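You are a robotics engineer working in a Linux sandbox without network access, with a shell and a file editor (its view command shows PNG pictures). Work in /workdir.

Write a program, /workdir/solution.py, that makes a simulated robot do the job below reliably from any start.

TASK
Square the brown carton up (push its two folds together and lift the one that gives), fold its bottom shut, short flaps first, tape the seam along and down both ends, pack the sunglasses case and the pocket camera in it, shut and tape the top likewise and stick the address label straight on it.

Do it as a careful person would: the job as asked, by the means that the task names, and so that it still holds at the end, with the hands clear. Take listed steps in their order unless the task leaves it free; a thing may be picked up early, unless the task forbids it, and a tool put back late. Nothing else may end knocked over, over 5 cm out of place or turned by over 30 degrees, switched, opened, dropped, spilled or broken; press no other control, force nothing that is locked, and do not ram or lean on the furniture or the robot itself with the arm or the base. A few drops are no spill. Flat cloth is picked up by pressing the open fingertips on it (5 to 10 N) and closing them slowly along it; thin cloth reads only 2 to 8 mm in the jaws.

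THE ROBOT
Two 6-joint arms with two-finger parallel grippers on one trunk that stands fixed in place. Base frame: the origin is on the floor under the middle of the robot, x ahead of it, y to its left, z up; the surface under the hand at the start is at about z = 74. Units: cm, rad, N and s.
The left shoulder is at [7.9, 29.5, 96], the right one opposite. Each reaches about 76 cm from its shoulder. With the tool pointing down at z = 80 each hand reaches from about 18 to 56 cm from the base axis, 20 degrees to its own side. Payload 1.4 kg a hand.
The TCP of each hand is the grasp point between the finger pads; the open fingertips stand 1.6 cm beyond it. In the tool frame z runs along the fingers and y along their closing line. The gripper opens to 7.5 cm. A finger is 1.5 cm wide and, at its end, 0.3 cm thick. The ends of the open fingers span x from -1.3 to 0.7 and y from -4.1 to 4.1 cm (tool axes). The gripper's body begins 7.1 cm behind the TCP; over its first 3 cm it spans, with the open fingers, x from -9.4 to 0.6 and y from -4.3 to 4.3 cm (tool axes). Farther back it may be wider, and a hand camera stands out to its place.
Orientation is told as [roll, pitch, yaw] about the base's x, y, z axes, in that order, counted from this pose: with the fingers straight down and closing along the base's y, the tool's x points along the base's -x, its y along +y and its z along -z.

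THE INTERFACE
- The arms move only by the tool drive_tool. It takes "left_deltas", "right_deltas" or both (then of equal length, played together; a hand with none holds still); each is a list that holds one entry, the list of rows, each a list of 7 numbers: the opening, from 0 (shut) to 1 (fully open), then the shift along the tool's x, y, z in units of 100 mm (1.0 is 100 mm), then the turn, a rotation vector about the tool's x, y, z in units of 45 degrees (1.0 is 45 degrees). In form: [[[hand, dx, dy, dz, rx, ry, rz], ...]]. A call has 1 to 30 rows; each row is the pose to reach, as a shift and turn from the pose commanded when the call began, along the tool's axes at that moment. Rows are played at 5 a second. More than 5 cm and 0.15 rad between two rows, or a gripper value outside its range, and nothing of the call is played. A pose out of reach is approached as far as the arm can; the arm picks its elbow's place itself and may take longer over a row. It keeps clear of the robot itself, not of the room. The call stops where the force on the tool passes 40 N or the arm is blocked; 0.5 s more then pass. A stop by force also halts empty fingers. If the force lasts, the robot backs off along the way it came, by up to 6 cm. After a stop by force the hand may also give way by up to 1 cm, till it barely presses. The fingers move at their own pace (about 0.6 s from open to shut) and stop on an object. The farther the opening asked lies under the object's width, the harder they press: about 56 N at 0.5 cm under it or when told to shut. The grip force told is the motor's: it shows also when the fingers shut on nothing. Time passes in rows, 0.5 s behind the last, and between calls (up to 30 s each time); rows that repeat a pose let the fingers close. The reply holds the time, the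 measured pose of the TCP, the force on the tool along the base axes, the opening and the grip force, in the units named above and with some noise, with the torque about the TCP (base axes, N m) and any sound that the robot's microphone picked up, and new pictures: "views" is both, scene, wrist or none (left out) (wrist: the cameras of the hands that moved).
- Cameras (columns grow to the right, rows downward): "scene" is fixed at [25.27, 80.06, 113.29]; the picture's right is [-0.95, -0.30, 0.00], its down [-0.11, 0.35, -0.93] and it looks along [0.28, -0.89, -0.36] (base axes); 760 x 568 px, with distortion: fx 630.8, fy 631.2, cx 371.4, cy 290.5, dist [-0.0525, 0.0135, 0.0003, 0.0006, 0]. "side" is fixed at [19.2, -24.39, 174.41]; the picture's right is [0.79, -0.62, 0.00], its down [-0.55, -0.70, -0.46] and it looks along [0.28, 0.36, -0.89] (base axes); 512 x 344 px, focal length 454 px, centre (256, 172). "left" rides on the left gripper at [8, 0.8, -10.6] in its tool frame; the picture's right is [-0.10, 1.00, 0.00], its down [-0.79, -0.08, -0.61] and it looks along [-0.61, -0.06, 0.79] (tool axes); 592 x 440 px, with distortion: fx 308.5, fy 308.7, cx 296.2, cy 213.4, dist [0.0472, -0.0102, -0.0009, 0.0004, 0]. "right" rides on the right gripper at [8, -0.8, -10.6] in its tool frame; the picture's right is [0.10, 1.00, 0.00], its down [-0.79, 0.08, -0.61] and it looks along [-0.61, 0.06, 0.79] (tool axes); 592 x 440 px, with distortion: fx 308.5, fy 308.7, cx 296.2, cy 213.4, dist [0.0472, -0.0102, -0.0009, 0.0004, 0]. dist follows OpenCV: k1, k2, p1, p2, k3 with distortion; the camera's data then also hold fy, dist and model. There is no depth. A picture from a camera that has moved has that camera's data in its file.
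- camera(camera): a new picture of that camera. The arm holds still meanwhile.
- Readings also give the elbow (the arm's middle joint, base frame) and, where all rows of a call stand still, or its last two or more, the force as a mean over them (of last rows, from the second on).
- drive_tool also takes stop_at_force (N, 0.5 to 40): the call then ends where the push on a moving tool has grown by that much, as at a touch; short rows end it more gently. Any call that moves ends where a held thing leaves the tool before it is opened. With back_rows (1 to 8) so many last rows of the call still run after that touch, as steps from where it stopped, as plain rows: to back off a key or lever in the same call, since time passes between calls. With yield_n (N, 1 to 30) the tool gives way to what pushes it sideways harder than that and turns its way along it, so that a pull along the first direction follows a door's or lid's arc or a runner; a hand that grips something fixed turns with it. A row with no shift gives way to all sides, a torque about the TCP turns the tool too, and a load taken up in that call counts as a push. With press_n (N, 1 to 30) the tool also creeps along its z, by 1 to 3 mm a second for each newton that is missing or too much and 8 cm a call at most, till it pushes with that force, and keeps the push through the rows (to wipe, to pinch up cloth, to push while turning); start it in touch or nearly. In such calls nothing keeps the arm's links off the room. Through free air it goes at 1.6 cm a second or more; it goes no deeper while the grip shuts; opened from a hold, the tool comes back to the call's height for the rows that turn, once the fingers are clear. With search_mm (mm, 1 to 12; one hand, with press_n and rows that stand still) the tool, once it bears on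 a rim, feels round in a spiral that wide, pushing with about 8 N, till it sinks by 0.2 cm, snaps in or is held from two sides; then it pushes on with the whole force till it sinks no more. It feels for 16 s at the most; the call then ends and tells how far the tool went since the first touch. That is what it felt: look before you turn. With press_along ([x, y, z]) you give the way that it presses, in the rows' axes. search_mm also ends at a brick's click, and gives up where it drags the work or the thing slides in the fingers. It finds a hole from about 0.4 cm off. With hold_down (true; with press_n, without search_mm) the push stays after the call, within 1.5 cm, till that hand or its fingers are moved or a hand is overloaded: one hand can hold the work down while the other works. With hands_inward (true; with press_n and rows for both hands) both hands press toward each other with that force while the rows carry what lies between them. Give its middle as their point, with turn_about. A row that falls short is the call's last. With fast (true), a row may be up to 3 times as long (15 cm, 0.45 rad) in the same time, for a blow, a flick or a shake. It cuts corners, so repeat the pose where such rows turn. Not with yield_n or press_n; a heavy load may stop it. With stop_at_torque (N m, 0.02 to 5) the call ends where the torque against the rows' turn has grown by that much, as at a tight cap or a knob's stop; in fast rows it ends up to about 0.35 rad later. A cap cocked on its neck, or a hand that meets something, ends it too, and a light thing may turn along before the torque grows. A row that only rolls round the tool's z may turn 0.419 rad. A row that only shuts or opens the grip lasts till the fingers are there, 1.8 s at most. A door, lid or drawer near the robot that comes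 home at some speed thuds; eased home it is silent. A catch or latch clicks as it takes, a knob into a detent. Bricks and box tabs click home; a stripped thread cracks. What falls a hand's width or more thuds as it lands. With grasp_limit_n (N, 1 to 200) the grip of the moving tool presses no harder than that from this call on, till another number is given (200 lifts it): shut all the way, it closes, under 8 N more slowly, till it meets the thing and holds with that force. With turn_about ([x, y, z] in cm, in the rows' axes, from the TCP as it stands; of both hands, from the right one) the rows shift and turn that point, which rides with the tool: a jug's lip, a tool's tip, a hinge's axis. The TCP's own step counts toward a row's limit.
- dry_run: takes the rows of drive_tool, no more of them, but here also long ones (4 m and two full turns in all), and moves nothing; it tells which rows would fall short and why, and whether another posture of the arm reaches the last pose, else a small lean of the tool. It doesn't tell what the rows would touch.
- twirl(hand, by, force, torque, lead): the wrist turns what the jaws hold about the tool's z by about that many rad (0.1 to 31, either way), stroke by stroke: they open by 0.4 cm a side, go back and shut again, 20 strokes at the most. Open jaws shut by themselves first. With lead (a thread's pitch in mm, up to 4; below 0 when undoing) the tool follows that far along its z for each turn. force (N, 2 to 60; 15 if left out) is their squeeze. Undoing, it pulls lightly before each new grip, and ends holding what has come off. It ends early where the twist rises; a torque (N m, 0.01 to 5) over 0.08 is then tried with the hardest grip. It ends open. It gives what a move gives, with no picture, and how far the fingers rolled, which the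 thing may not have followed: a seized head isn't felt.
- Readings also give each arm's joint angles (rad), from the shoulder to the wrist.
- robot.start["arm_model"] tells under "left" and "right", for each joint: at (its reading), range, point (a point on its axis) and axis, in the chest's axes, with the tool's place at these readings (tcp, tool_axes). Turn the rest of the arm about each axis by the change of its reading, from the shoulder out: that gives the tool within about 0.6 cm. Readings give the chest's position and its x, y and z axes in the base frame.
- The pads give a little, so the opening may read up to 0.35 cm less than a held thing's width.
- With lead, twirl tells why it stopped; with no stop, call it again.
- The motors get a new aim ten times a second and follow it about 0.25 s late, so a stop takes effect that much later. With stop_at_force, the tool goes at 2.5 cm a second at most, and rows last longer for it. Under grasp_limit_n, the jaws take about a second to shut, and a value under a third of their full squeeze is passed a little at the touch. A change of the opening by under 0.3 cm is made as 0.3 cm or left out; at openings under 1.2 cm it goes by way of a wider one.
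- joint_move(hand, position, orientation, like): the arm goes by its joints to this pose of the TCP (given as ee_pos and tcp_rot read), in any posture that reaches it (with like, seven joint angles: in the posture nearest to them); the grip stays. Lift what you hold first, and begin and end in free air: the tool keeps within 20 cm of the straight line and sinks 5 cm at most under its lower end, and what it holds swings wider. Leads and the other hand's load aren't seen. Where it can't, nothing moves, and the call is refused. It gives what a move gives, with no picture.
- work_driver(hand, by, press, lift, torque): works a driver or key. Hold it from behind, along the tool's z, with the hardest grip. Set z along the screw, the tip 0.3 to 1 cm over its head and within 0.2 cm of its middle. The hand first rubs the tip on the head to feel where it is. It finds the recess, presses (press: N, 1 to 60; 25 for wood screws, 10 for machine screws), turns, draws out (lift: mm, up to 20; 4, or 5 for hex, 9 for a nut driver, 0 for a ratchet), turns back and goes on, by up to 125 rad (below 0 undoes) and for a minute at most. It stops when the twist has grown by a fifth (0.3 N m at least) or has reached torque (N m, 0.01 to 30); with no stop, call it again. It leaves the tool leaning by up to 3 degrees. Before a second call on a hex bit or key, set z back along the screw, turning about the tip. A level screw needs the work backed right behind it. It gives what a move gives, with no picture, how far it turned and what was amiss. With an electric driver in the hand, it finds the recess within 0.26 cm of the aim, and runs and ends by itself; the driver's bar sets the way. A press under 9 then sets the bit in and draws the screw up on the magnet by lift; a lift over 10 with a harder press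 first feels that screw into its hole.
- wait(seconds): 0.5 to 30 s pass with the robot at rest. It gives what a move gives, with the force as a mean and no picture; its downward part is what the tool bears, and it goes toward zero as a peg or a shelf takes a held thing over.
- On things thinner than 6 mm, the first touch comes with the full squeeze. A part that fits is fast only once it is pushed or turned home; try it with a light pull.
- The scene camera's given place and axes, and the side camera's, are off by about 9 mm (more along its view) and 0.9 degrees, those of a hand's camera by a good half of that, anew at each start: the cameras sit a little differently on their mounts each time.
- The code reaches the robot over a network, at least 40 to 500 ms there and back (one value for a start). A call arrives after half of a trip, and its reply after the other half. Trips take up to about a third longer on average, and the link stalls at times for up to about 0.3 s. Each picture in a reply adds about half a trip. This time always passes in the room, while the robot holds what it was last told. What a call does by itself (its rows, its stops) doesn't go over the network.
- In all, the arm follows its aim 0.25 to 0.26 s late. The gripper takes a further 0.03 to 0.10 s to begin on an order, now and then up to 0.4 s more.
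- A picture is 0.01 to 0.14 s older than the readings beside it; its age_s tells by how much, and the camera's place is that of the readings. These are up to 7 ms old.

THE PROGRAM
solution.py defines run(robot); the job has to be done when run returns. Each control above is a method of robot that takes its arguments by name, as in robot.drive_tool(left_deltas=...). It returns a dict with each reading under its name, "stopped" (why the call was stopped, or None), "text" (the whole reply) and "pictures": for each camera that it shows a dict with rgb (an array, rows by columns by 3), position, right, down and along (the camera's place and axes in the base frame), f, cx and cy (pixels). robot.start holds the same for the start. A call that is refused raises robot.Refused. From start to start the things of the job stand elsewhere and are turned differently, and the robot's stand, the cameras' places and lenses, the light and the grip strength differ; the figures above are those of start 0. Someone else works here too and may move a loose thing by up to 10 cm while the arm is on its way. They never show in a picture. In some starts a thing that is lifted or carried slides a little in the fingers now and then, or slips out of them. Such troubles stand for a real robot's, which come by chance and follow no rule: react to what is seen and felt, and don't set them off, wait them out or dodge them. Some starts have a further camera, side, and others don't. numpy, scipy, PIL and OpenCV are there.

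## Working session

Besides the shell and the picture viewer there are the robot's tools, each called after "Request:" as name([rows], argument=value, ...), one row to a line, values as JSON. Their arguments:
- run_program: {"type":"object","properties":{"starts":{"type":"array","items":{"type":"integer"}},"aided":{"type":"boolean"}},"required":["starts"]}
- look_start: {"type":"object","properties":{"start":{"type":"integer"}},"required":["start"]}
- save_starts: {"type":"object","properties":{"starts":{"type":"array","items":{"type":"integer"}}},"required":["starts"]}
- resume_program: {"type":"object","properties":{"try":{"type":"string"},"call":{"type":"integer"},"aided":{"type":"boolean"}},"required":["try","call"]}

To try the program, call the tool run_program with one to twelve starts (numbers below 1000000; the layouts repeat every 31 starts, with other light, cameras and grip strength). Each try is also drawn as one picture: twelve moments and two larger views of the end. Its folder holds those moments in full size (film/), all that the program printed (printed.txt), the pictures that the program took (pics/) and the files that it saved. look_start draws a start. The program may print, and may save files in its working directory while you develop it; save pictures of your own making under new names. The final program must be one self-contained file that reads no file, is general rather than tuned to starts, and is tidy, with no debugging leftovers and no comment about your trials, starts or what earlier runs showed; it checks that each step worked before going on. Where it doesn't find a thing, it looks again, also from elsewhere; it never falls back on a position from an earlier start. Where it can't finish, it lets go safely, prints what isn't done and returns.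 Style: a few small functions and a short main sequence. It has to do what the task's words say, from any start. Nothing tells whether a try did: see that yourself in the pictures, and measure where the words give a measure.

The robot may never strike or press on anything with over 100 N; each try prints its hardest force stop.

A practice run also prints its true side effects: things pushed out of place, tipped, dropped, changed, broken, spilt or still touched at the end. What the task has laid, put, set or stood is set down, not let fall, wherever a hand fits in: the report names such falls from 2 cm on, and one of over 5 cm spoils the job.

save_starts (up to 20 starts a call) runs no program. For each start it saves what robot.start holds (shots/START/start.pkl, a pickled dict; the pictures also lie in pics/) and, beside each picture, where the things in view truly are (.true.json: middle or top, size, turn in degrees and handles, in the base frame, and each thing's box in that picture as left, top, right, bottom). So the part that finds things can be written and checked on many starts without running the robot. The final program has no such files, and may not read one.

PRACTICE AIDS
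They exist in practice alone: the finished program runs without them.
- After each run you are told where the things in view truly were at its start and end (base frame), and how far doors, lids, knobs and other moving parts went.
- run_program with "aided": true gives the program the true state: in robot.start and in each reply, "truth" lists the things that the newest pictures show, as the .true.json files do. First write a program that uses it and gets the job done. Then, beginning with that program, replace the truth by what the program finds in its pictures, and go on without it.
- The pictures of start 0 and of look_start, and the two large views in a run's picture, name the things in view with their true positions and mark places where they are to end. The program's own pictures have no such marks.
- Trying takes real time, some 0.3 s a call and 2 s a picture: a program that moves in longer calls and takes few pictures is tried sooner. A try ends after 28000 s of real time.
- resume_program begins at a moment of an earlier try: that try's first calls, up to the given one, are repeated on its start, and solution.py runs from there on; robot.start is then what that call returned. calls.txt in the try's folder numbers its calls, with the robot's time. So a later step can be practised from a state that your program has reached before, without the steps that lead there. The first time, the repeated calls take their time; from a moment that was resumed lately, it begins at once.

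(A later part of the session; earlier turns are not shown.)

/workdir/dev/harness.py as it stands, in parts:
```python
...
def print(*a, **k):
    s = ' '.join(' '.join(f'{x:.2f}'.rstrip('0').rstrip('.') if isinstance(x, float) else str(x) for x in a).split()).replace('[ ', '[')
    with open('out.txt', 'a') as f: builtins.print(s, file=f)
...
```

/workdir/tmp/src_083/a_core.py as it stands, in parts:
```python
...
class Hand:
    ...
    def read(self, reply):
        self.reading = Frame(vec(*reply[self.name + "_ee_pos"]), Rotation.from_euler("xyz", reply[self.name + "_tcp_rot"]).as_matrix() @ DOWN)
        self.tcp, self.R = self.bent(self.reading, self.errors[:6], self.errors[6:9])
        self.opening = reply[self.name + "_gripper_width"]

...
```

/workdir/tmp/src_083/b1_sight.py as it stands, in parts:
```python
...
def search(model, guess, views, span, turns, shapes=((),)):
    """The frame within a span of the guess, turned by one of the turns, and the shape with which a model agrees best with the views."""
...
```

```bash
cd /workdir && python3 - <<'E'
import glob,re
for d in sorted(glob.glob('/workdir/runs/07[3478]*')+glob.glob('/workdir/runs/085*')):
    o=[];cur=[]
    for l in open(d+'/out.txt'):
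        m=re.match(r'\[(\d+)\] flaps (\d+) ',l)
        if m:
            g=lambda k,df:int((re.search(k+r'=(-?\d+)',l) or [0,df])[1])
            top='79.' in l.split('C[')[1]
            b,f=(g('btf',0),g('ftf',0)) if top else (g('bbf',0),g('fbf',0))
            cur.append((abs(f-b),b,f))
            if m[2]=='84': o.append(max(cur)[1:]);cur=[]
    if o: print(d.split('/')[-1][:3]+d.split('start')[-1].rjust(4),*o,end=' | ')
E
echo; dev/fo 085_start132 221 233; grep -n "def bend_short_flap" -B2 -A30 src/c_steps.py; cat dev/ed.py; cat dev/mock
```

```text
077  62 (81, 90) | 077  67 (16, 36) (85, 81) | 077  71 (28, 46) (82, 79) | 077  73 (76, 86) (30, 36) | 077  75 (72, 90) (88, 76) | 077  78 (57, 52) (43, 48) | 077  80 (20, 37) | 077  84 (74, 85) (37, 26) | 077  85 (19, 30) (29, 18) | 077  87 (26, 42) (20, 14) | 077  88 (-4, 2) (79, 74) | 078 100 (20, 38) (37, 42) | 078 101 (82, 90) (32, 37) | 078 102 (15, 20) (31, 26) | 078 103 (82, 90) | 078 105 (27, 46) (28, 23) | 078 111 (75, 90) (90, 82) | 078  93 (19, 30) (39, 17) | 078  94 (21, 26) (42, 48) | 078  95 (22, 43) (36, 27) | 078  96 (22, 44) (72, 64) | 078  97 (20, 27) (85, 78) | 078  99 (14, 19) (58, 62) | 085 125 (-6, 2) | 085 132 (22, 40) | 
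221 L [37.29, 17.29, 96.99] [-0.9, 1.3, -0.6] R [49.43, 4.23, 97.73] [-0.1, -1.2, -1.1]
222 L [37.65, 16.84, 97.09] [-3.1, 2.0, 0.3] R [48.78, 4.64, 97.82] [8.0, -0.4, 1.5]
223 L [38.09, 16.55, 97.04] [-3.3, 3.2, 0.6] R [48.13, 5.13, 97.62] [4.7, -3.2, 1.0]
224 L [38.53, 16.02, 96.8] [-4.8, 4.1, 1.4] R [47.9, 5.37, 97.53] [2.7, -5.2, 0.5]
225 L [38.8, 15.79, 97.08] [-6.0, 4.1, 0.3] R [47.82, 5.54, 97.53] [1.9, -6.9, 1.2]
226 L [39.27, 15.57, 96.67] [-3.8, 4.1, 0.9] R [47.44, 6.26, 97.49] [3.9, -5.1, 1.2]
227 L [39.74, 15.17, 96.18] [-4.7, 3.6, 1.7] R [47.0, 6.72, 97.27] [5.2, -4.1, 4.0]
228 L [39.73, 15.16, 96.18] [-2.7, 3.3, 1.6] R [46.99, 6.73, 97.25] [5.3, -2.9, 3.3]
229 L [39.89, 14.94, 95.95] [-4.1, 4.7, 2.3] R [46.45, 7.21, 96.88] [5.5, -2.3, 4.9]
230 L [39.99, 14.82, 95.87] [-3.6, 4.2, 2.2] R [46.39, 7.24, 96.86] [7.1, -2.2, 3.8]
231 L [40.28, 14.55, 95.51] [-3.2, 3.6, 3.0] R [46.04, 7.56, 96.34] [4.8, -2.1, 4.2]
232 L [40.35, 14.42, 95.47] [-4.6, 3.7, 2.3] R [45.95, 7.53, 96.24] [4.8, -1.6, 4.4]
233 L [40.65, 14.05, 94.99] [-2.5, 3.8, 3.5] R [45.73, 7.62, 95.83] [4.2, -1.3, 4.5]
257-
258-
259:def bend_short_flap(job, end):
260-    """Pinch a short flap and bend it in between the long ones, which keeps the carton square."""
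261-    box = job.find_upright()
262-
263-    def way(angle, reach, lean, out):
264-        hinge = box.at(0, end * LONG / 2)
265-        return Way(hinge + box.R @ turn(X, end * angle) @ vec(-1.5, 0, reach), box.R @ turn(X, end * lean) @ tool(0, out))
266-
267-    def path(out):
268-        bends = [(angle, 4.5, angle) for angle in (27, 39, 50, 62, 35)]
269-        return [way(*place, out) for place in ((0, 10, 22), (0, 4.5, 15), (12, 4.5, 15), *bends, (33, 11, 33))]
270-    options = [(hand, out) for out in (28, 20, 36, 10) for hand in job.rig.hands[::-end]]
271-    hand, out = easiest(options, lambda hand, out: hand.ease(path(out), job.blocks()))
272-    over, down, pinch, *bend, back, free = path(out)
273-    approach(job, {hand: over.jaws(4.5)})
274-    hand.move(down, step=2, hold=1)
275-    hand.move(pinch.jaws(0), hold=3, grasp_limit_n=20)
276-    job.note("pinched", hand.name, out)
277-    expect(hand.holds(0.5, 0.4), "the flap is not in the jaws")
278-    hand.move(*bend, hold=1)
279-    job.note("bent")
280-    hand.move(back)
281-    hand.set_jaws(3)
282-    hand.move(free)
283-    withdraw(job, hand)
284-    job.flaps[int(end < 0)] = 28
285-
286-
287-def on_flap(hinge, inward, angle, reach, force, gap=0.6):
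288-    """The point on the outer face of a flap that is folded by an angle, and a push against it there."""
289-    along, outward = cosd(angle) * Z + sind(angle) * inward, sind(angle) * Z - cosd(angle) * inward
import re
def sub(f, a, b):
    p='/workdir/'+f; s=open(p).read()
    assert s.count(a)==1, (f, s.count(a), a[:70])
    open(p,'w').write(s.replace(a,b))
def fn(f, name, new):
    """replace a top-level function or a method (by its indentation)"""
    p='/workdir/'+f; s=open(p).read()
    m=list(re.finditer(r'^((?:    )?)def '+name+r'\(.*\n(?:(?:\1    .*)?\n)*', s, re.M)); assert len(m)==1,(name,len(m)); m=m[0]
    tail=m[0][len(m[0].rstrip('\n')):]
    open(p,'w').write(s[:m.start()]+(new.strip('\n')+tail if new.strip() else '')+s[m.end():])
#!/usr/bin/env python3
# mock [layouts]: plays solution.py on an ideal robot; reports the worst reach margin and gaps per step
import sys,os,pickle,builtins,glob,json,inspect
import numpy as np
sys.path.insert(0,'/workdir/dev'); import col
os.makedirs('/workdir/tmp/dry',exist_ok=True); os.chdir('/workdir/tmp/dry')
M={}; exec(compile(open('/workdir/solution.py').read(),'sol','exec'),M); M['MOCK']=True; M['RESUME']=None; M['print']=lambda *a,**k: print(*a) if 'Traceback' in str(a[0]) or 'File' in str(a[0]) else None
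Z=M['Z']; vec=M['vec']; Frame=M['Frame']
class Mock:
    def __init__(s,n):
        s.start=pickle.load(open(f'/workdir/shots/{n}/start.pkl','rb')); S=col.scene(n); T=S['T']
        if 'blue tape gun' not in T:
            p=S['c']+S['Q']@[0,10,0]; T['blue tape gun']={'name':'blue tape gun','centre':[S['c'][0]+3,p[1]+abs(S['Q'][1,0])*12+11,78.1],'yaw':0}
        s.n=n; s.start['truth']=list(T.values()); s.r={k:v for k,v in s.start.items() if k!='truth'}; s.worst={}; s.S=S; s.calls=0; s.pushed={}; s.rows=0
        s.c={h:(np.array(s.r[h+'_ee_pos']),col.rpy2R(s.r[h+'_tcp_rot']),7.5) for h in col.HANDS}
    def low(s,kind,v,lim):
        if v<lim:
            st=[f for f in inspect.stack(0) if f.filename=='sol' and 'job' in f.frame.f_locals and f.function not in('call','approach','withdraw','step','run','experiment')]
            k=(st[0].function if st else '-',kind); 
            if v<s.worst.get(k,(99,))[0]: s.worst[k]=(round(float(v),1),st[0].lineno if st else 0)
    def drive_tool(s,**kw):
        s.calls+=1; job=inspect.stack(0)[2].frame.f_locals['self'].job; rig=job.rig
        rows={h:kw[h+'_deltas'][0] for h in col.HANDS if h+'_deltas' in kw}; c0=dict(s.c); n=len(next(iter(rows.values()))); s.rows+=n+3
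        for i in range(n):
            for h,rr in rows.items():
                p0,R0,_=c0[h]; s.c[h]=(p0+R0@np.array(rr[i][1:4])*10,R0@M['matrix'](np.array(rr[i][4:])*np.pi/4),round(rr[i][0]*7.5))
            if i%2 and i<n-1: continue
            A={}
            for h,H in zip(col.HANDS,rig.hands):
                A[h],m=col.arm(h,*s.c[h])
                if h in rows:
                    s.low(h[0]+'.reach',M['arm_joints'](H.side,*s.c[h][:2])[1],3)
                    N=A[h][np.linalg.norm(A[h][:,:3]-s.c[h][0],axis=1)<26]; s.low(h[0]+'.deck',M['clearance'](N,[M['DECK']]),0.5)
                    if not H.way.push.any() and not s.pushed.get(h):
                        B=A[h]
                        if h=='left' and np.linalg.norm(H.point)>10: B=np.vstack([B,col.put(col.GUN,s.c[h][0]+s.c[h][1]@H.point,s.c[h][1]@M['GUN_AXES'])]); A[h]=B
                        B=B[np.linalg.norm(B[:,:3]-s.c[h][0],axis=1)>(3+s.c[h][2]/3 if 'grasp_limit_n' not in kw else 9)]
                        if job.leaflet and not H.load: s.low(h[0]+'.things',M['clearance'](B,job.blocks()),0)
                        N=B[np.linalg.norm(B[:,:3]-s.c[h][0],axis=1)<26]
                        s.low(h[0]+'.table',(B[:,2]-B[:,3]).min()-74,0.5)
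                        s.low(h[0]+'.leaflet',M['clearance'](N,[(Frame(vec(max(62,s.S['c'][0]+17)+6.3,s.S['c'][1]-7,87),M['turn'](M['Y'],25)),vec(0.3,24,15))]),0.5)
            if len(rows)==2 or not any(H.way.push.any() for H in rig.hands) or 1:
                if not all(H.way.push.any() for H in rig.hands): s.low('arms',col.gap(A['left'],A['right']),1)
        for h,H in zip(col.HANDS,rig.hands):
            s.pushed[h]=H.way.push.any(); s.r[h+'_ee_pos']=list(H.way.p-H.way.R@H.point); s.r[h+'_tcp_rot']=list(col.R2rpy(H.way.R)); s.r[h+'_gripper_width']=H.way.grip
        s.r.update(stopped=None,text='',pictures={}); return dict(s.r)
    def wait(s,**kw): return dict(s.r,stopped=None,text='')
    def camera(s,camera): return dict(stopped=None,text='',pictures={camera:None})
EDGES=[29.3, 24, 22, 24, 29.3, 26, 28, 30, 35, 28, 34.3, 29.3, 28.3, 30, 29.3, 24, 27, 29, 29.5, 22, 26, 29.8, 18, 30.5, 23, 23, 19.5, 26, 26, 18, 30]
def find(job,what,model,guess,hands,*a,**k):
    T=job.rig.T; lv=M['level']
    if job.leaflet is None: t=M['true_frame'](T,what); guess=lv(*t.p[:2],guess.p[2],t.yaw)
    if len(hands)==1:
        h,w=M['next_viewpoint'](job,hands,guess.p,[]); job.rig.travel({h:w,h.other:M['rest_way'](h.other,15)})
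    job.rig.travel({h:M['rest_way'](h) for h in job.rig.hands})
    S=k.get('shapes',[()]); job.k=getattr(job,'k',0)+(len(S)>1)
    return guess,S[(0,0,2,-1)[min(job.k,3)] if len(S)>1 else -1],[]
def know(job):
    S=job.rig.robot.S; job.carton=M['level'](*S['c'][:2],74,S['yaw']); job.rig.travel({h:M['above'](h,h.way,103) for h in job.rig.hands}); return job.rig.robot.n
M['Job'].last_look=lambda *a:a[-1]; M['take_views']=lambda *a:[None]; M['TrueJob'].seen=lambda *a:None; M['fit']=lambda sc,g,*a:(g*0,[1]); M['locate']=lambda m,b,*a:(b,vec(0,88,88,53,53),1); Mock.Refused=KeyError
M['seam_gapes']=lambda *a:True; M['Job'].find=find; M['get_to_know_arms']=know; M['table_edge']=EDGES.__getitem__; M['Job'].find_hanging_label=lambda job,hand,guess:guess
def note(job,tag,*a):
    if tag in os.environ.get('TAGS','').split(): print(job.rig.robot.n,tag,*[round(float(x),1) if isinstance(x,float) else x for x in a],flush=True)
M['TrueJob'].note=note
W={}
M["Rig"].T0=1
def one(n):
    m=Mock(n); M['run'](m); return n,m.worst,m.calls,m.rows
import multiprocessing as mp
for n,w,calls,rows in mp.Pool(os.cpu_count()).map(one,[int(a) for a in sys.argv[1:]] or range(31)):
    for k,v in w.items(): W.setdefault(k,[]).append((v[0],n,v[1]))
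print('calls',calls,'seconds',rows/5)
for k,v in W.items(): v.sort(); print(*k,len(v),' '.join(f'{n}:{x}@{l}' for x,n,l in v[:5]))
```

```bash
cd /workdir && dev/o 200 078_start10 "bent|pinched (l|r)" | head -24; grep -n "def crease_walls" -A36 src/c_steps.py | grep -n "note"; cat src/e_packing.py | grep -n "job.note"
```

```text
# 078_start100
[146] pinched right 28 R[37.1 9.1 95.4]e[0. -0.2 0.1]w2.38 C[30.6,-0.2,86.1]y-90t90 ftf=1 lbf=2
[150] bent R[37.3 6. 93.6]e[-0.2 -0.1 -0.4]w0.29 C[30.9,-0.1,86.3]y-90t90 ftf=1 lbf=59
[162] pinched left 28 L[37.3 -9.4 95.4]e[0.2 0.2 0.1]w2.41 C[30.9,0.2,86.1]y-90t90 ftf=1 lbf=28 rbf=2
[166] bent L[37.7 -6.3 93.6]e[-0.2 0.1 -0.4]w0.29 C[30.9,-0.1,86.3]y-87t90 ftf=1 lbf=28 lw=87 rbf=59
[542] pinched right 28 R[36.4 9.2 89. ]e[0.2 -0.4 0. ]w1.91 C[44.4,0.7,79.2]y-88t90 ftf=-2 ltf=6 lw=89 rtf=-1
[545] bent R[36.5 5.9 86.6]e[0.2 -0.1 0.1]w0.29 C[44.3,0.4,79.2]y-89t90 ftf=-1 ltf=60 lw=89 rtf=-1
[557] pinched left 28 L[36.7 -9.4 89. ]e[0.1 0.3 0. ]w2.12 C[44.4,0.2,79.2]y-89t90 ftf=-1 ltf=28 lw=89 rtf=5
[561] bent L[37.1 -6. 87.3]e[-0.2 -0.1 -0.6]w0.32 C[45.1,0.1,79.5]y-90t90 ftf=-1 ltf=28 lw=89 rtf=57
# 078_start101
[197] pinched left 36 L[42.6 20.3 95.3]e[-0.1 -0.2 0.2]w2.38 C[35.5,10.7,86.1]y-90t90 bbf=1 btf=1 fbf=1 ftf=1 lbf=2 ltf=1 lw=88
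[200] bent L[42.8 17.2 93.8]e[-0.4 -0.1 -0.6]w0.3 C[35.6,10.8,86.4]y-92t89 bbf=1 btf=1 fbf=-3 ftf=1 lbf=58 ltf=1
[212] pinched left 28 L[41.6 1.6 95.3]e[-0.2 0.2 0.2]w2.42 C[35.2,11.3,86.1]y-92t90 bbf=1 btf=1 fbf=-2 ftf=1 lbf=28 ltf=1 lw=89 rbf=2
[215] bent L[42.1 4.7 93.4]e[-0.5 0.1 -0.2]w0.32 C[35.5,11.2,86.3]y-91t90 bbf=1 btf=1 fbf=-1 lbf=27 ltf=1 lw=88 rbf=60
[635] pinched left 36 L[42.9 18.4 88.8]e[-0. -0.3 0.2]w0.89 C[50.0,8.9,79.2]y-91t90 btf=-1 ltf=7 lw=87
[638] bent L[42.9 15.1 86.7]e[-0.1 -0.1 -0. ]w0.29 C[49.9,9.0,79.3]y-93t90 btf=-2 ltf=59 lw=87
[650] pinched left 28 L[41.1 0.3 88.9]e[0.4 0.2 0.1]w2.73 C[49.7,8.8,79.2]y-93t90 btf=-1 ltf=28 lw=87 rtf=6
[654] bent L[41.8 3.9 86.8]e[0. -0.4 -0.1]w0.32 C[50.7,9.0,79.3]y-96t90 btf=-6 ltf=28 lw=87 rtf=58
# 078_start102
[135] pinched right 28 R[34.8 9.1 95.5]e[0.2 -0.2 -0. ]w2.37 C[29.7,-0.8,86.1]y-90t90 bbf=1 ftf=1 lbf=2
[138] bent R[35. 6. 93.6]e[-0. -0.1 -0.4]w0.31 C[30.1,-0.5,86.3]y-90t90 bbf=1 ftf=1 lbf=59
[150] pinched left 28 L[35.4 -9.7 95.5]e[0.3 0.3 -0. ]w2.39 C[30.1,-0.5,86.2]y-89t90 bbf=1 ftf=1 lbf=28 lw=89 rbf=2
[153] bent L[35.7 -6.5 93.7]e[-0.1 0.1 -0.5]w0.31 C[30.1,-0.8,86.3]y-88t90 bbf=1 ftf=1 lbf=28 lw=88 rbf=59
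[533] pinched right 28 R[34.4 9.6 88.4]e[0.1 -0.5 0.6]w1.85 C[43.6,0.2,79.2]y-90t90 ftf=-1 ltf=6 lw=89
22:189-        job.note("crease", *step)
25:192-    job.note("steep")
27:194-    job.note("left gone")
30:197-    job.note("pressed")
32:199-    job.note("released")
58:    job.note("slide", name, item.local(place.p), hand.ease([over, near, *ways], blocks), ways[0].R[:, 2], ways[0].R[:, 0], ways[-1].R[:, 2])
63:        job.note("slid", job.where(name))
93:    job.note("spot", spot.p - job.spot.p, spot.yaw, ease(spot))
107:    job.note("grip", name, ease, item.local(grip.p), item.R.T @ grip.R[:, 2])
115:    job.note("gripped", job.where(name))
129:    job.note("over")
132:        job.note("down", job.where(name))
173:    job.note("released", job.where(name))
192:    job.note("slid", job.where("case"))
```

```bash
cd /workdir && for r in 084_start124 084_start133 083_start116; do ls runs/$r/pics/*.png | sed 's/.*\///; s/.png//; s/_right/r/; s/_left/l/' | awk '{n=$0+0; if(n>495 && n<900) printf "%s ", $0}'; echo; done
```

```text
502l 503r 506r 521r 534r 539r 567l 568r 571r 584r 588r 618l 619r 623r 627r 639l 640r 643r 658r 662r 687l 688r 697l 698r 701r 716r 720r 735r 752l 753r 763l 764r 767r 779r 792r 804r 807l 808r 817l 818r 821r 834r 846r 861r 864r 868r 881l 882r 891l 892r 895r 899r 
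535l 536r 539r 543l 544r 558l 559r 574l 575r 589l 590r 602l 603r 606r 610r 633l 634r 644l 645r 648r 662r 666r 683l 684r 693l 694r 697r 712r 726r 741r 745r 761l 762r 772l 773r 777r 781r 802l 803r 816l 817r 832l 833r 848l 849r 873l 874r 886l 887r 
500l 501r 504r 507r 511r 524l 525r 528r 531r 535r 546l 547r 550r 554r 558r 580l 581r 590l 591r 594r 609r 623r 636r 640r 658l 659r 669l 670r 673r 687r 702r 716r 720r 746l 747r 759l 760r 776l 777r 791l 792r 816l 817r 829l 830r 879l 880r 883r 885l 886r 890l 894l 
```

```bash
cd /workdir && cat > dev/pm <<'E'
#!/usr/bin/env python3
# pm scale cols run:NNNr,NNNl ... -> tmp/m.png
import sys,glob,cv2,numpy as np
s,c=float(sys.argv[1]),int(sys.argv[2]);ims=[]
for a in sys.argv[3:]:
    r,L=a.split(':'); d=sorted(glob.glob(f'/workdir/runs/{r}*'))[-1]
    for f in L.split(','):
        im=cv2.imread(f"{d}/pics/{int(f[:-1]):03}_{'right' if f[-1]=='r' else 'left'}.png")[:340]
        ims.append(cv2.putText(cv2.resize(im,None,fx=s,fy=s,interpolation=cv2.INTER_AREA),r[-3:]+':'+f,(3,14),0,.45,(0,0,255)))
ims+=[ims[0]*0]*(-len(ims)%c)
cv2.imwrite('/workdir/tmp/m.png',np.vstack([np.hstack(ims[i:i+c]) for i in range(0,len(ims),c)]))
E
chmod +x dev/pm; dev/pm .47 5 084_start124:539r,571r,623r,643r,720r,767r,804r,821r,864r,895r 084_start133:666r,697r,777r 083_start116:511r,528r,535r,550r,640r,673r,720r
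```

```text
(no output)
```

View /workdir/tmp/m.png

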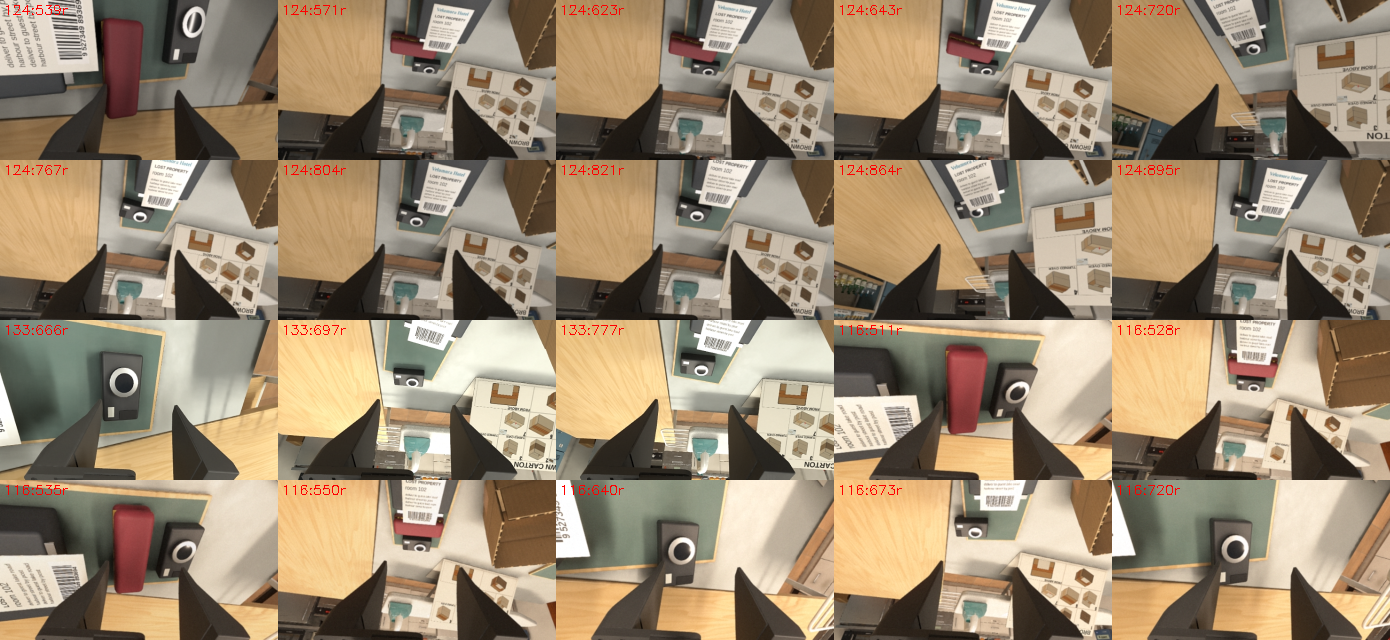

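```bash
cd /workdir && grep -n "job.note\|\.seen(\|snap" src/f_label.py src/b3_job.py | cut -c1-230; grep -l "plan left" runs/0[78]*/out.txt; for r in $(grep -l "plan left" runs/07[789]*/out.txt runs/08*/out.txt); do echo "# $r"; sed -n '/plan left/,$p' $r | cut -c1-250 | sed 's/ C\[.*y\(-[0-9]*\)t90.*/ Cy\1/' | head -20; done
```

```text
src/f_label.py:85:    job.note("way", place.p - box.p, place.yaw, ease(place))
src/f_label.py:94:    job.snap(hand.name)
src/f_label.py:96:    job.note("at label", job.lab())
src/f_label.py:99:    job.note("pinched", job.lab())
src/f_label.py:101:    job.note("lifted", job.lab())
src/f_label.py:126:    job.note("hanging", job.lab(), heading(straighten[:, 0]))
src/f_label.py:131:        job.note("lay", job.lab())
src/f_label.py:155:    job.note("pressed", job.lab())
src/f_label.py:158:    job.note("let go", job.lab())
src/f_label.py:170:        job.note("plan", hand.name, *taking, _, *laying[2:], round(box.local(goal.p)[0]))
src/f_label.py:186:    job.note("dabbed", job.lab())
src/b3_job.py:144:            self.seen(what, frame, shape, share, views[-3:], model)
src/b3_job.py:184:        self.seen(what, near, (), share, views, MODELS[what])
src/b3_job.py:197:        self.seen("hanging", label(numbers), numbers, share, views, lambda frame, *numbers: scene(vec(*numbers)))
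src/b3_job.py:211:        job.note("calibrated", (shares * 100).round(), *(hand.errors for hand in rig.hands))
runs/073_start56/out.txt
runs/074_start40/out.txt
runs/074_start55/out.txt
runs/074_start56/out.txt
runs/077_start67/out.txt
runs/077_start84/out.txt
runs/077_start85/out.txt
runs/077_start87/out.txt
# runs/077_start67/out.txt
[863] plan left 82.5 90 25 16 0.81 25 10 2 Cy-129
[868] at label [37.6, -21.4, 82.7] y106.0 t0 [82.6, 82.8] L[41.7 -18.4 82.6]e[-0. -0.1 -0.1] Cy-129
[869] pinched [37.4, -21.6, 84.1] y106.0 t5 [82.7, 85.5] L[41.6 -18.6 85.1]e[0.1 0.1 0.4] Cy-129
[870] lifted [38.4, -20.7, 94.0] y118.0 t45 [89.5, 98.6] L[41.8 -18.4 98.2]e[-0.1 -0.1 0.8] Cy-129
[876] seen hanging [40.7 9. ] -134 [-0. -0. 0. 1. 0. -2.] q57 err[2.4 -0.2]85
[876] hanging [40.3, 9.6, 91.8] y151.0 t44 [87.5, 96.0] -2.06 35.57 L[41.7 13. 95.1]e[-0. 0.1 0.1] Cy-129
[878] lay [39.7, 7.1, 88.6] y149.0 t42 [84.5, 92.7] L[41.1 10.5 91.8]e[-0.1 0.1 0.1] Cy-129
[879] lay [39.7, 7.1, 88.0] y147.0 t35 [84.5, 91.6] L[41.2 11.1 90.7]e[0. 0.1 0.2] Cy-129
[880] lay [39.8, 7.4, 87.5] y145.0 t30 [84.5, 90.5] L[41.4 11.7 89.5]e[0. 0. 0.2] Cy-129
[881] lay [39.9, 7.6, 86.9] y143.0 t23 [84.5, 89.3] L[41.5 12.1 88.3]e[0. 0. 0.2] Cy-129
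[882] lay [39.9, 7.9, 86.4] y143.0 t17 [84.5, 88.3] L[41.5 12.5 87.3]e[0. -0. -0.] Cy-129
[885] pressed [39.8, 7.9, 86.4] y144.0 t23 [84.5, 88.3] L[41.4 12.4 87.3]e[0.1 0. -0. ] Cy-129
[887] let go [39.8, 8.3, 84.7] y144.0 t5 [84.5, 84.9] L[39.3 14.5 87. ]e[-0. -0. 0.3] Cy-129
[892] == place_label Cy-129
[912] dabbed [39.8, 8.3, 84.5] y144.0 t0 [84.5, 84.5] L[44.1 9.8 86.4]e[0.2 -0.1 0.7] Cy-129
[917] seen carton [38.4 9.4] -38 [-4. 88. 88. 89. 95.] q79 err[0.1 0.2]1
[920] seen label [39.9 8.5] -126 q70 err[0.1 0.3]0
[920] == press_label Cy-129
# runs/077_start84/out.txt
[838] plan left 52.5 90 15 16 1.43 25 0 -2 Cy-132
[843] at label [31.0, -27.6, 82.7] y114.0 t0 [82.6, 82.8] L[34.8 -24.2 82.4]e[0. -0.3 0.1] Cy-132
[844] pinched [30.9, -27.8, 83.8] y114.0 t0 [82.7, 84.8] L[34.5 -24.3 84.8]e[0.3 -0.2 0.2] Cy-132
[845] lifted [31.3, -27.1, 93.7] y124.0 t42 [89.5, 98.0] L[34.4 -24.2 98. ]e[0.4 -0.3 1. ] Cy-132
[851] seen hanging [37.5 6.5] -132 [-0. 1. -0. -9. 6. -1.] q75 err[-0.4 1.9]90
[851] hanging [37.1, 7.0, 90.7] y147.0 t40 [87.0, 94.4] -5.65 38.51 L[38.1 11. 93.9]e[0. -0. 0.1] Cy-132
[854] lay [35.6, 5.1, 89.1] y141.0 t41 [85.3, 92.8] L[36.8 8.8 92.4]e[-0.2 0.1 -0.2] Cy-132
[855] lay [35.5, 5.4, 87.8] y139.0 t37 [84.4, 91.2] L[36.9 9.4 90.8]e[0.2 0.3 0.2] Cy-132
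[856] lay [35.9, 5.7, 87.3] y137.0 t32 [84.4, 90.2] L[37.4 10.1 89.7]e[-0.1 0.1 0.1] Cy-132
[857] lay [35.8, 6.0, 86.7] y137.0 t24 [84.5, 88.9] L[37.5 10.6 88.5]e[0. 0. -0.] Cy-132
[858] lay [35.8, 6.2, 86.1] y136.0 t17 [84.5, 87.8] L[37.6 11. 87.3]e[-0. 0. -0.2] Cy-132
[861] pressed [35.8, 6.3, 86.1] y136.0 t25 [84.5, 87.8] L[37.5 11. 87.3]e[-0. 0. -0.2] Cy-132
[863] let go [36.0, 6.6, 84.5] y136.0 t0 [84.4, 84.5] L[36.8 13.9 86.9]e[0.3 0. 0.2] Cy-132
[868] == place_label Cy-132
[888] dabbed [36.0, 6.6, 84.5] y136.0 t0 [84.5, 84.5] L[40.2 7.9 86.3]e[0.2 -0.2 0.8] Cy-132
[893] seen carton [38.1 4.6] -43 [3. 95. 88. 104. 90.] q64 err[0.2 -0. ]-1
[896] seen label [35.9 6.7] -133 q63 err[-0. 0.2]1
[896] == press_label Cy-132
# runs/077_start85/out.txt
[846] plan left 67.5 90 15 0 1.01 25 0 -2 Cy-129
[851] at label [45.2, -19.9, 82.7] y104.0 t0 [82.6, 82.8] L[49.8 -17. 82.7]e[-0. -0.2 -0.2] Cy-129
[852] pinched [45.3, -19.9, 83.2] y104.0 t1 [82.7, 83.8] L[49.9 -17.2 83.9]e[-0.1 0. -0.4] Cy-129
[853] lifted [46.1, -19.8, 95.2] y108.0 t35 [92.0, 98.3] L[49.9 -17.1 98.3]e[-0.1 -0.1 0.7] Cy-129
[859] seen hanging [38. 16.] -131 [0. -0. 0. -4. -4. -3.] q59 err[-1.8 1.9]88
[859] hanging [37.9, 16.8, 90.9] y146.0 t40 [87.1, 94.6] -0.33 29.54 L[39.5 20.4 94.1]e[-0. 0.1 0. ] Cy-129
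[861] lay [37.5, 15.3, 87.8] y145.0 t37 [84.4, 91.2] L[39.1 19.1 90.7]e[0. -0.1 -0. ] Cy-129
[862] lay [37.5, 15.2, 87.3] y143.0 t31 [84.5, 90.1] L[39.3 19.3 89.6]e[0.1 0.1 0.2] Cy-129
[863] lay [37.7, 15.4, 86.9] y143.0 t26 [84.5, 89.3] L[39.5 19.8 88.7]e[0. -0. 0.1] Cy-129
[864] lay [37.7, 15.5, 86.4] y142.0 t20 [84.5, 88.3] L[39.6 20. 87.7]e[0. 0.1 0.1] Cy-129
[865] lay [37.7, 15.7, 85.9] y142.0 t14 [84.5, 87.3] L[39.7 20.3 86.8]e[-0. -0. -0.] Cy-129
[868] pressed [37.7, 15.7, 85.9] y142.0 t14 [84.5, 87.3] L[39.7 20.3 86.8]e[-0. -0. -0.] Cy-129
[870] let go [38.0, 15.9, 84.5] y142.0 t0 [84.5, 84.5] L[38. 22.7 86.5]e[0.1 0.1 0.3] Cy-129
[875] == place_label Cy-129
[895] dabbed [38.0, 15.9, 84.5] y142.0 t0 [84.5, 84.5] L[41.9 17.2 86.4]e[0.1 -0. 0.6] Cy-129
[900] seen carton [39.8 14.1] -38 [-3. 92. 88. 104. 96.] q78 err[-0. -0.]1
[903] seen label [38.3 16. ] -127 q78 err[0. 0.1]1
[903] == press_label Cy-129
# runs/077_start87/out.txt
[872] plan left 90 90 15 16 1 25 20 2 Cy-127
[877] at label [40.6, -28.5, 82.7] y91.0 t0 [82.6, 82.8] L[44.5 -26.8 82.9]e[0.1 -0.1 -0.4] Cy-127
[878] pinched [40.6, -28.6, 83.6] y91.0 t0 [82.7, 84.4] L[44.6 -26.9 84.5]e[0.1 -0. 0.6] Cy-127
[879] lifted [41.3, -28.4, 94.2] y99.0 t37 [90.5, 98.0] L[44.6 -26.9 98.2]e[0.1 -0. 0.8] Cy-127
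[885] seen hanging [40.6 3.4] -133 [-0. -0. 0. -1. -5. -2.] q66 err[1.9 -0.1]84
[885] hanging [41.3, 4.3, 92.2] y156.0 t47 [87.6, 96.8] -7.3 31.13 L[41.9 7.6 95.8]e[-0.1 0. 0. ] Cy-127
[888] lay [41.9, 1.6, 88.8] y148.0 t43 [84.5, 93.1] L[42.8 4.9 92.1]e[-0.1 0. -0.1] Cy-127
[889] lay [41.8, 1.6, 88.3] y146.0 t37 [84.5, 92.2] L[42.8 5.4 91.2]e[-0.1 0.1 -0. ] Cy-127
[890] lay [41.7, 1.9, 87.8] y144.0 t31 [84.5, 91.2] L[42.7 6. 90.2]e[0. 0.1 -0. ] Cy-127
[891] lay [41.6, 2.1, 87.3] y142.0 t26 [84.5, 90.2] L[42.6 6.4 89.2]e[-0. 0.1 -0. ] Cy-127
[892] lay [41.3, 2.4, 86.9] y142.0 t22 [84.5, 89.3] L[42.3 6.9 88.2]e[0.1 0. -0.1] Cy-127
[895] pressed [41.3, 2.5, 86.8] y143.0 t29 [84.5, 89.1] L[42.2 6.8 88.1]e[0.2 0.1 0.1] Cy-127
[897] let go [41.1, 3.1, 84.5] y143.0 t0 [84.5, 84.6] L[39.9 8.7 87.8]e[0.1 -0.1 0.4] Cy-127
[902] == place_label Cy-127
[922] dabbed [41.1, 3.1, 84.5] y142.0 t0 [84.5, 84.6] L[44.3 4.4 86.5]e[0.2 -0.2 0.6] Cy-127
[927] seen carton [38.8 3.9] -36 [6. 92. 91. 93. 86.] q77 err[0.1 0.4]1
[930] seen label [40.3 3. ] -128 q44 err[-0.1 0.2]0
[933] seen label [40.4 3.2] -127 q94 err[-0.1 0.4]1
[934] == press_label Cy-127
```

```bash
cd /workdir && for r in 078_start93 078_start102; do echo "# $r"; sed -n '/seen case/,/== pack_camera/p' runs/$r/out.txt | grep -E "seen (case|camera)|grip|slide|pack_|STOP" | sed 's/ C\[.*//' | cut -c1-200; done
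```

```text
# 078_start93
[467] seen case [64.7 -14.3] -174 q58 err[0.8 -0.3]-0
[470] seen case [64.4 -14.3] -171 q65 err[0.6 -0.2]3
[471] slide case [5. 6. 0.] 1 [0.5 0.5 -0.8] [-0.5 -0.5 -0.6] [0.3 0.3 -0.9]
[486] seen case [60.7 -20.5] -174 q57 err[0.2 -0.2]-0
[489] seen case [60.7 -20.5] -174 q57 err[0.2 -0.2]0
[490] grip case 0.91 [-0. -0. -0.8] [-0.1 -0.2 -1. ]
[493] seen case [60.7 -20.7] -174 q68 err[0.2 -0.4]0
[496] gripped [60.7, -20.5, 77.1] R[60.7 -20.6 75.9]e[0. -0.1 0.3]w5.43
[513] == pack_case
[529] seen camera [72.8 -13.5] -177 q69 err[0.8 -0.3]-3
[530] slide camera [10. 6. 0.] 1 [0.7 0.4 -0.6] [-0.5 -0.3 -0.8] [0.4 0.2 -0.9]
[541] seen camera [72.8 -13.4] -150 q49 err[0.7 -0.3]24
[544] seen camera [72.7 -13.4] -171 q76 err[0.6 -0.2]3
[545] slide camera [10. 3. 0.] 0.87 [0.7 0.4 -0.6] [-0.5 0.9 -0. ] [0.4 0.2 -0.9]
[561] seen camera [64.9 -17.2] -166 q56 err[0.4 -0.5]8
[564] seen camera [64.8 -17.1] -174 q66 err[0.3 -0.4]-0
[565] slide camera [5. 3. 0.] 1 [0.4 0.2 -0.9] [-0.5 0.9 -0. ] [0.2 0.1 -1. ]
[579] seen camera [61. -20.5] -174 q42 err[0.4 -0.5]1
[582] seen camera [61.1 -20.4] -175 q42 err[0.4 -0.4]-0
[585] seen camera [61. -20.4] -174 q50 err[0.3 -0.4]1
[586] grip camera 0.69 [-0. -0. -0.6] [-0.1 -0.2 -1. ]
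[589] seen camera [60.9 -20.3] -174 q44 err[0.3 -0.3]1
[594] gripped [61.1, -20.2, 76.9] R[61. -20.4 76.4]e[-0. 0. -0.2]w5.75
[610] == pack_camera
# 078_start102
[436] seen case [58. -26.5] 171 q65 err[0.6 -0.4]-1
[437] grip case 1.1 [-0. -1.4 -0.6] [-0. -0.2 -1. ]
[440] seen case [57.7 -26.4] 173 q98 err[0.3 -0.2]1
[443] gripped [58.2, -26.9, 77.1] R[58. -25.1 76.6]e[-0.1 0.1 -0.1]w5.2
[459] == pack_case
[475] seen camera [66. -27.6] 172 q70 err[0.4 -0.3]-0
[476] slide camera [5. 0. 0.] 1 [0.4 0. -0.9] [-0. 1. -0.] [0.3 0. -1. ]
[489] seen camera [62. -27.] 172 q77 err[0.2 -0.3]0
[490] grip camera 1 [-0. -1. -0.6] [-0.1 -0.2 -1. ]
[493] seen camera [62.1 -27. ] 173 q70 err[0.3 -0.3]1
[496] gripped [62.6, -27.4, 76.9] R[62.3 -26. 76.4]e[-0. -0. -0.1]w5.75
[513] == pack_camera
```

```bash
cd /workdir && cat > dev/labs.py <<'E'
import glob,re,sys
rows=[]
for d in sorted(sum((glob.glob(f'/workdir/runs/{p}*') for p in sys.argv[1:]),[])):
    try: s=open(d+'/out.txt').read()
    except: continue
    p=re.findall(r'plan (\w+) (\S+) (\S+) (\S+) (\S+) \S+ (\S+) (\S+) (\S+)',s); h=re.findall(r'\] hanging \[.*?\] y(\S+) t(\S+) \[.*?\] (\S+)',s); e=re.findall(r'dabbed \[.*?\] y(\S+) .*C\[.*?\]y(-?\d+)',s)
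    sh=re.findall(r'seen hanging \[.*?\] \S+ (\[.*?\] q\d+)',s); sl=re.findall(r'seen label .*\](\S+)',s); sc=re.findall(r'seen carton .*\](\S+)\n.*plan',s)
    if p and h and e:
        err=(float(e[-1][0])-float(e[-1][1])+45)%90-45; st=float(h[-1][2])
        rows.append((p[-1][0][0],float(p[-1][1]),f"{d.split('/')[-1].replace('start',''):8} {' '.join(p[-1]):30} t{h[-1][1]} str{st:5.1f} err{err:3.0f} raw{err-st:5.1f} {sh[-1]} {sl[0]} {sc[-1:]}"))
for r in sorted(rows): print(r[2])
E
python3 dev/labs.py 077 078 079 08
```

```text
077_84   left 52.5 90 15 16 25 0 -2     t40 str -5.7 err -2 raw  3.7 [-0. 1. -0. -9. 6. -1.] q75 0 ['1']
077_85   left 67.5 90 15 0 25 0 -2      t40 str -0.3 err  1 raw  1.3 [0. -0. 0. -4. -4. -3.] q59 1 ['1']
077_67   left 82.5 90 25 16 25 10 2     t44 str -2.1 err  3 raw  5.1 [-0. -0. 0. 1. 0. -2.] q57 1 ['1']
077_87   left 90 90 15 16 25 20 2       t47 str -7.3 err -1 raw  6.3 [-0. -0. 0. -1. -5. -2.] q66 1 ['1']
078_93   right -105 -90 15 16 25 10 -2  t41 str  8.8 err  9 raw  0.2 [1. -1. 1. 7. 0. -0. 16.] q82 1 ['4']
079_93   right -105 -90 15 16 25 10 -2  t41 str -1.6 err -1 raw  0.6 [1. -1. 0. 5. 1. 3. 11.] q82 1 ['1']
077_71   right -97.5 -90 15 16 25 10 -2 t42 str  1.8 err  8 raw  6.2 [-2. -0. 0. 6. -6. 7.] q45 1 ['2']
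078_102  right -97.5 -90 15 16 25 10 -2 t41 str -3.5 err 10 raw 13.5 [1. 1. 0. 6. 4. 14. 13.] q69 1 ['3']
080_102  right -97.5 -90 15 16 25 10 -2 t42 str -4.3 err  0 raw  4.3 [1. 0. 0. 4. 2. 5. 14.] q71 1 ['3']
078_111  right -22.5 -90 15 0 25 0 2    t39 str -1.2 err  1 raw  2.2 [0. 0. 0. -1. 2. 0. 12.] q62 -1 ['1']
077_78   right -7.5 -90 15 0 25 0 2     t39 str  0.7 err  1 raw  0.3 [0. -0. 0. 1. 0. 0.] q39 0 ['1']
077_75   right 0 -90 15 0 25 0 2        t39 str -0.7 err -1 raw -0.3 [1. -0. 0. -3. 5. -2.] q70 -0 ['-1']
078_100  right 0 90 15 0 25 0 2         t39 str -0.3 err  0 raw  0.3 [0. 0. -0. -2. 2. -1. 12.] q68 -0 ['0']
078_101  right 0 -90 15 0 25 0 2        t39 str -0.7 err -1 raw -0.3 [0. 0. -0. -2. 0. -0. 16.] q77 1 ['1']
078_105  right 0 90 15 0 25 0 2         t39 str -0.7 err  0 raw  0.7 [-0. 0. -0. -2. 1. -0. 13.] q64 -0 ['0']
078_94   right 0 90 15 8 25 0 2         t39 str -0.1 err  1 raw  1.1 [0. 0. -0. -2. 2. -1. 12.] q79 -0 ['1']
078_95   right 0 -90 15 8 25 0 2        t39 str -1.2 err -1 raw  0.2 [0. 0. 0. -3. 0. -1. 12.] q68 -0 ['1']
078_96   right 0 90 15 0 25 0 2         t39 str  0.4 err -1 raw -1.4 [-1. 0. 0. -1. 3. -2. 14.] q74 1 ['-0']
078_97   right 0 -90 15 0 25 0 2        t39 str  0.4 err  1 raw  0.6 [0. 0. 0. -2. 2. -2. 13.] q79 -0 ['1']
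078_99   right 0 -90 25 0 25 0 2        t40 str  0.6 err  1 raw  0.4 [-0. -0. -0. -2. 3. -2. 13.] q71 0 ['1']
077_88   right 15 90 15 0 25 0 2        t39 str  0.5 err  1 raw  0.5 [0. -0. 0. -1. 1. -1.] q48 -0 ['1']
077_73   right 22.5 90 15 8 25 0 2      t39 str  0.2 err  1 raw  0.8 [0. -0. 0. -1. 2. -1.] q74 -0 ['0']
```

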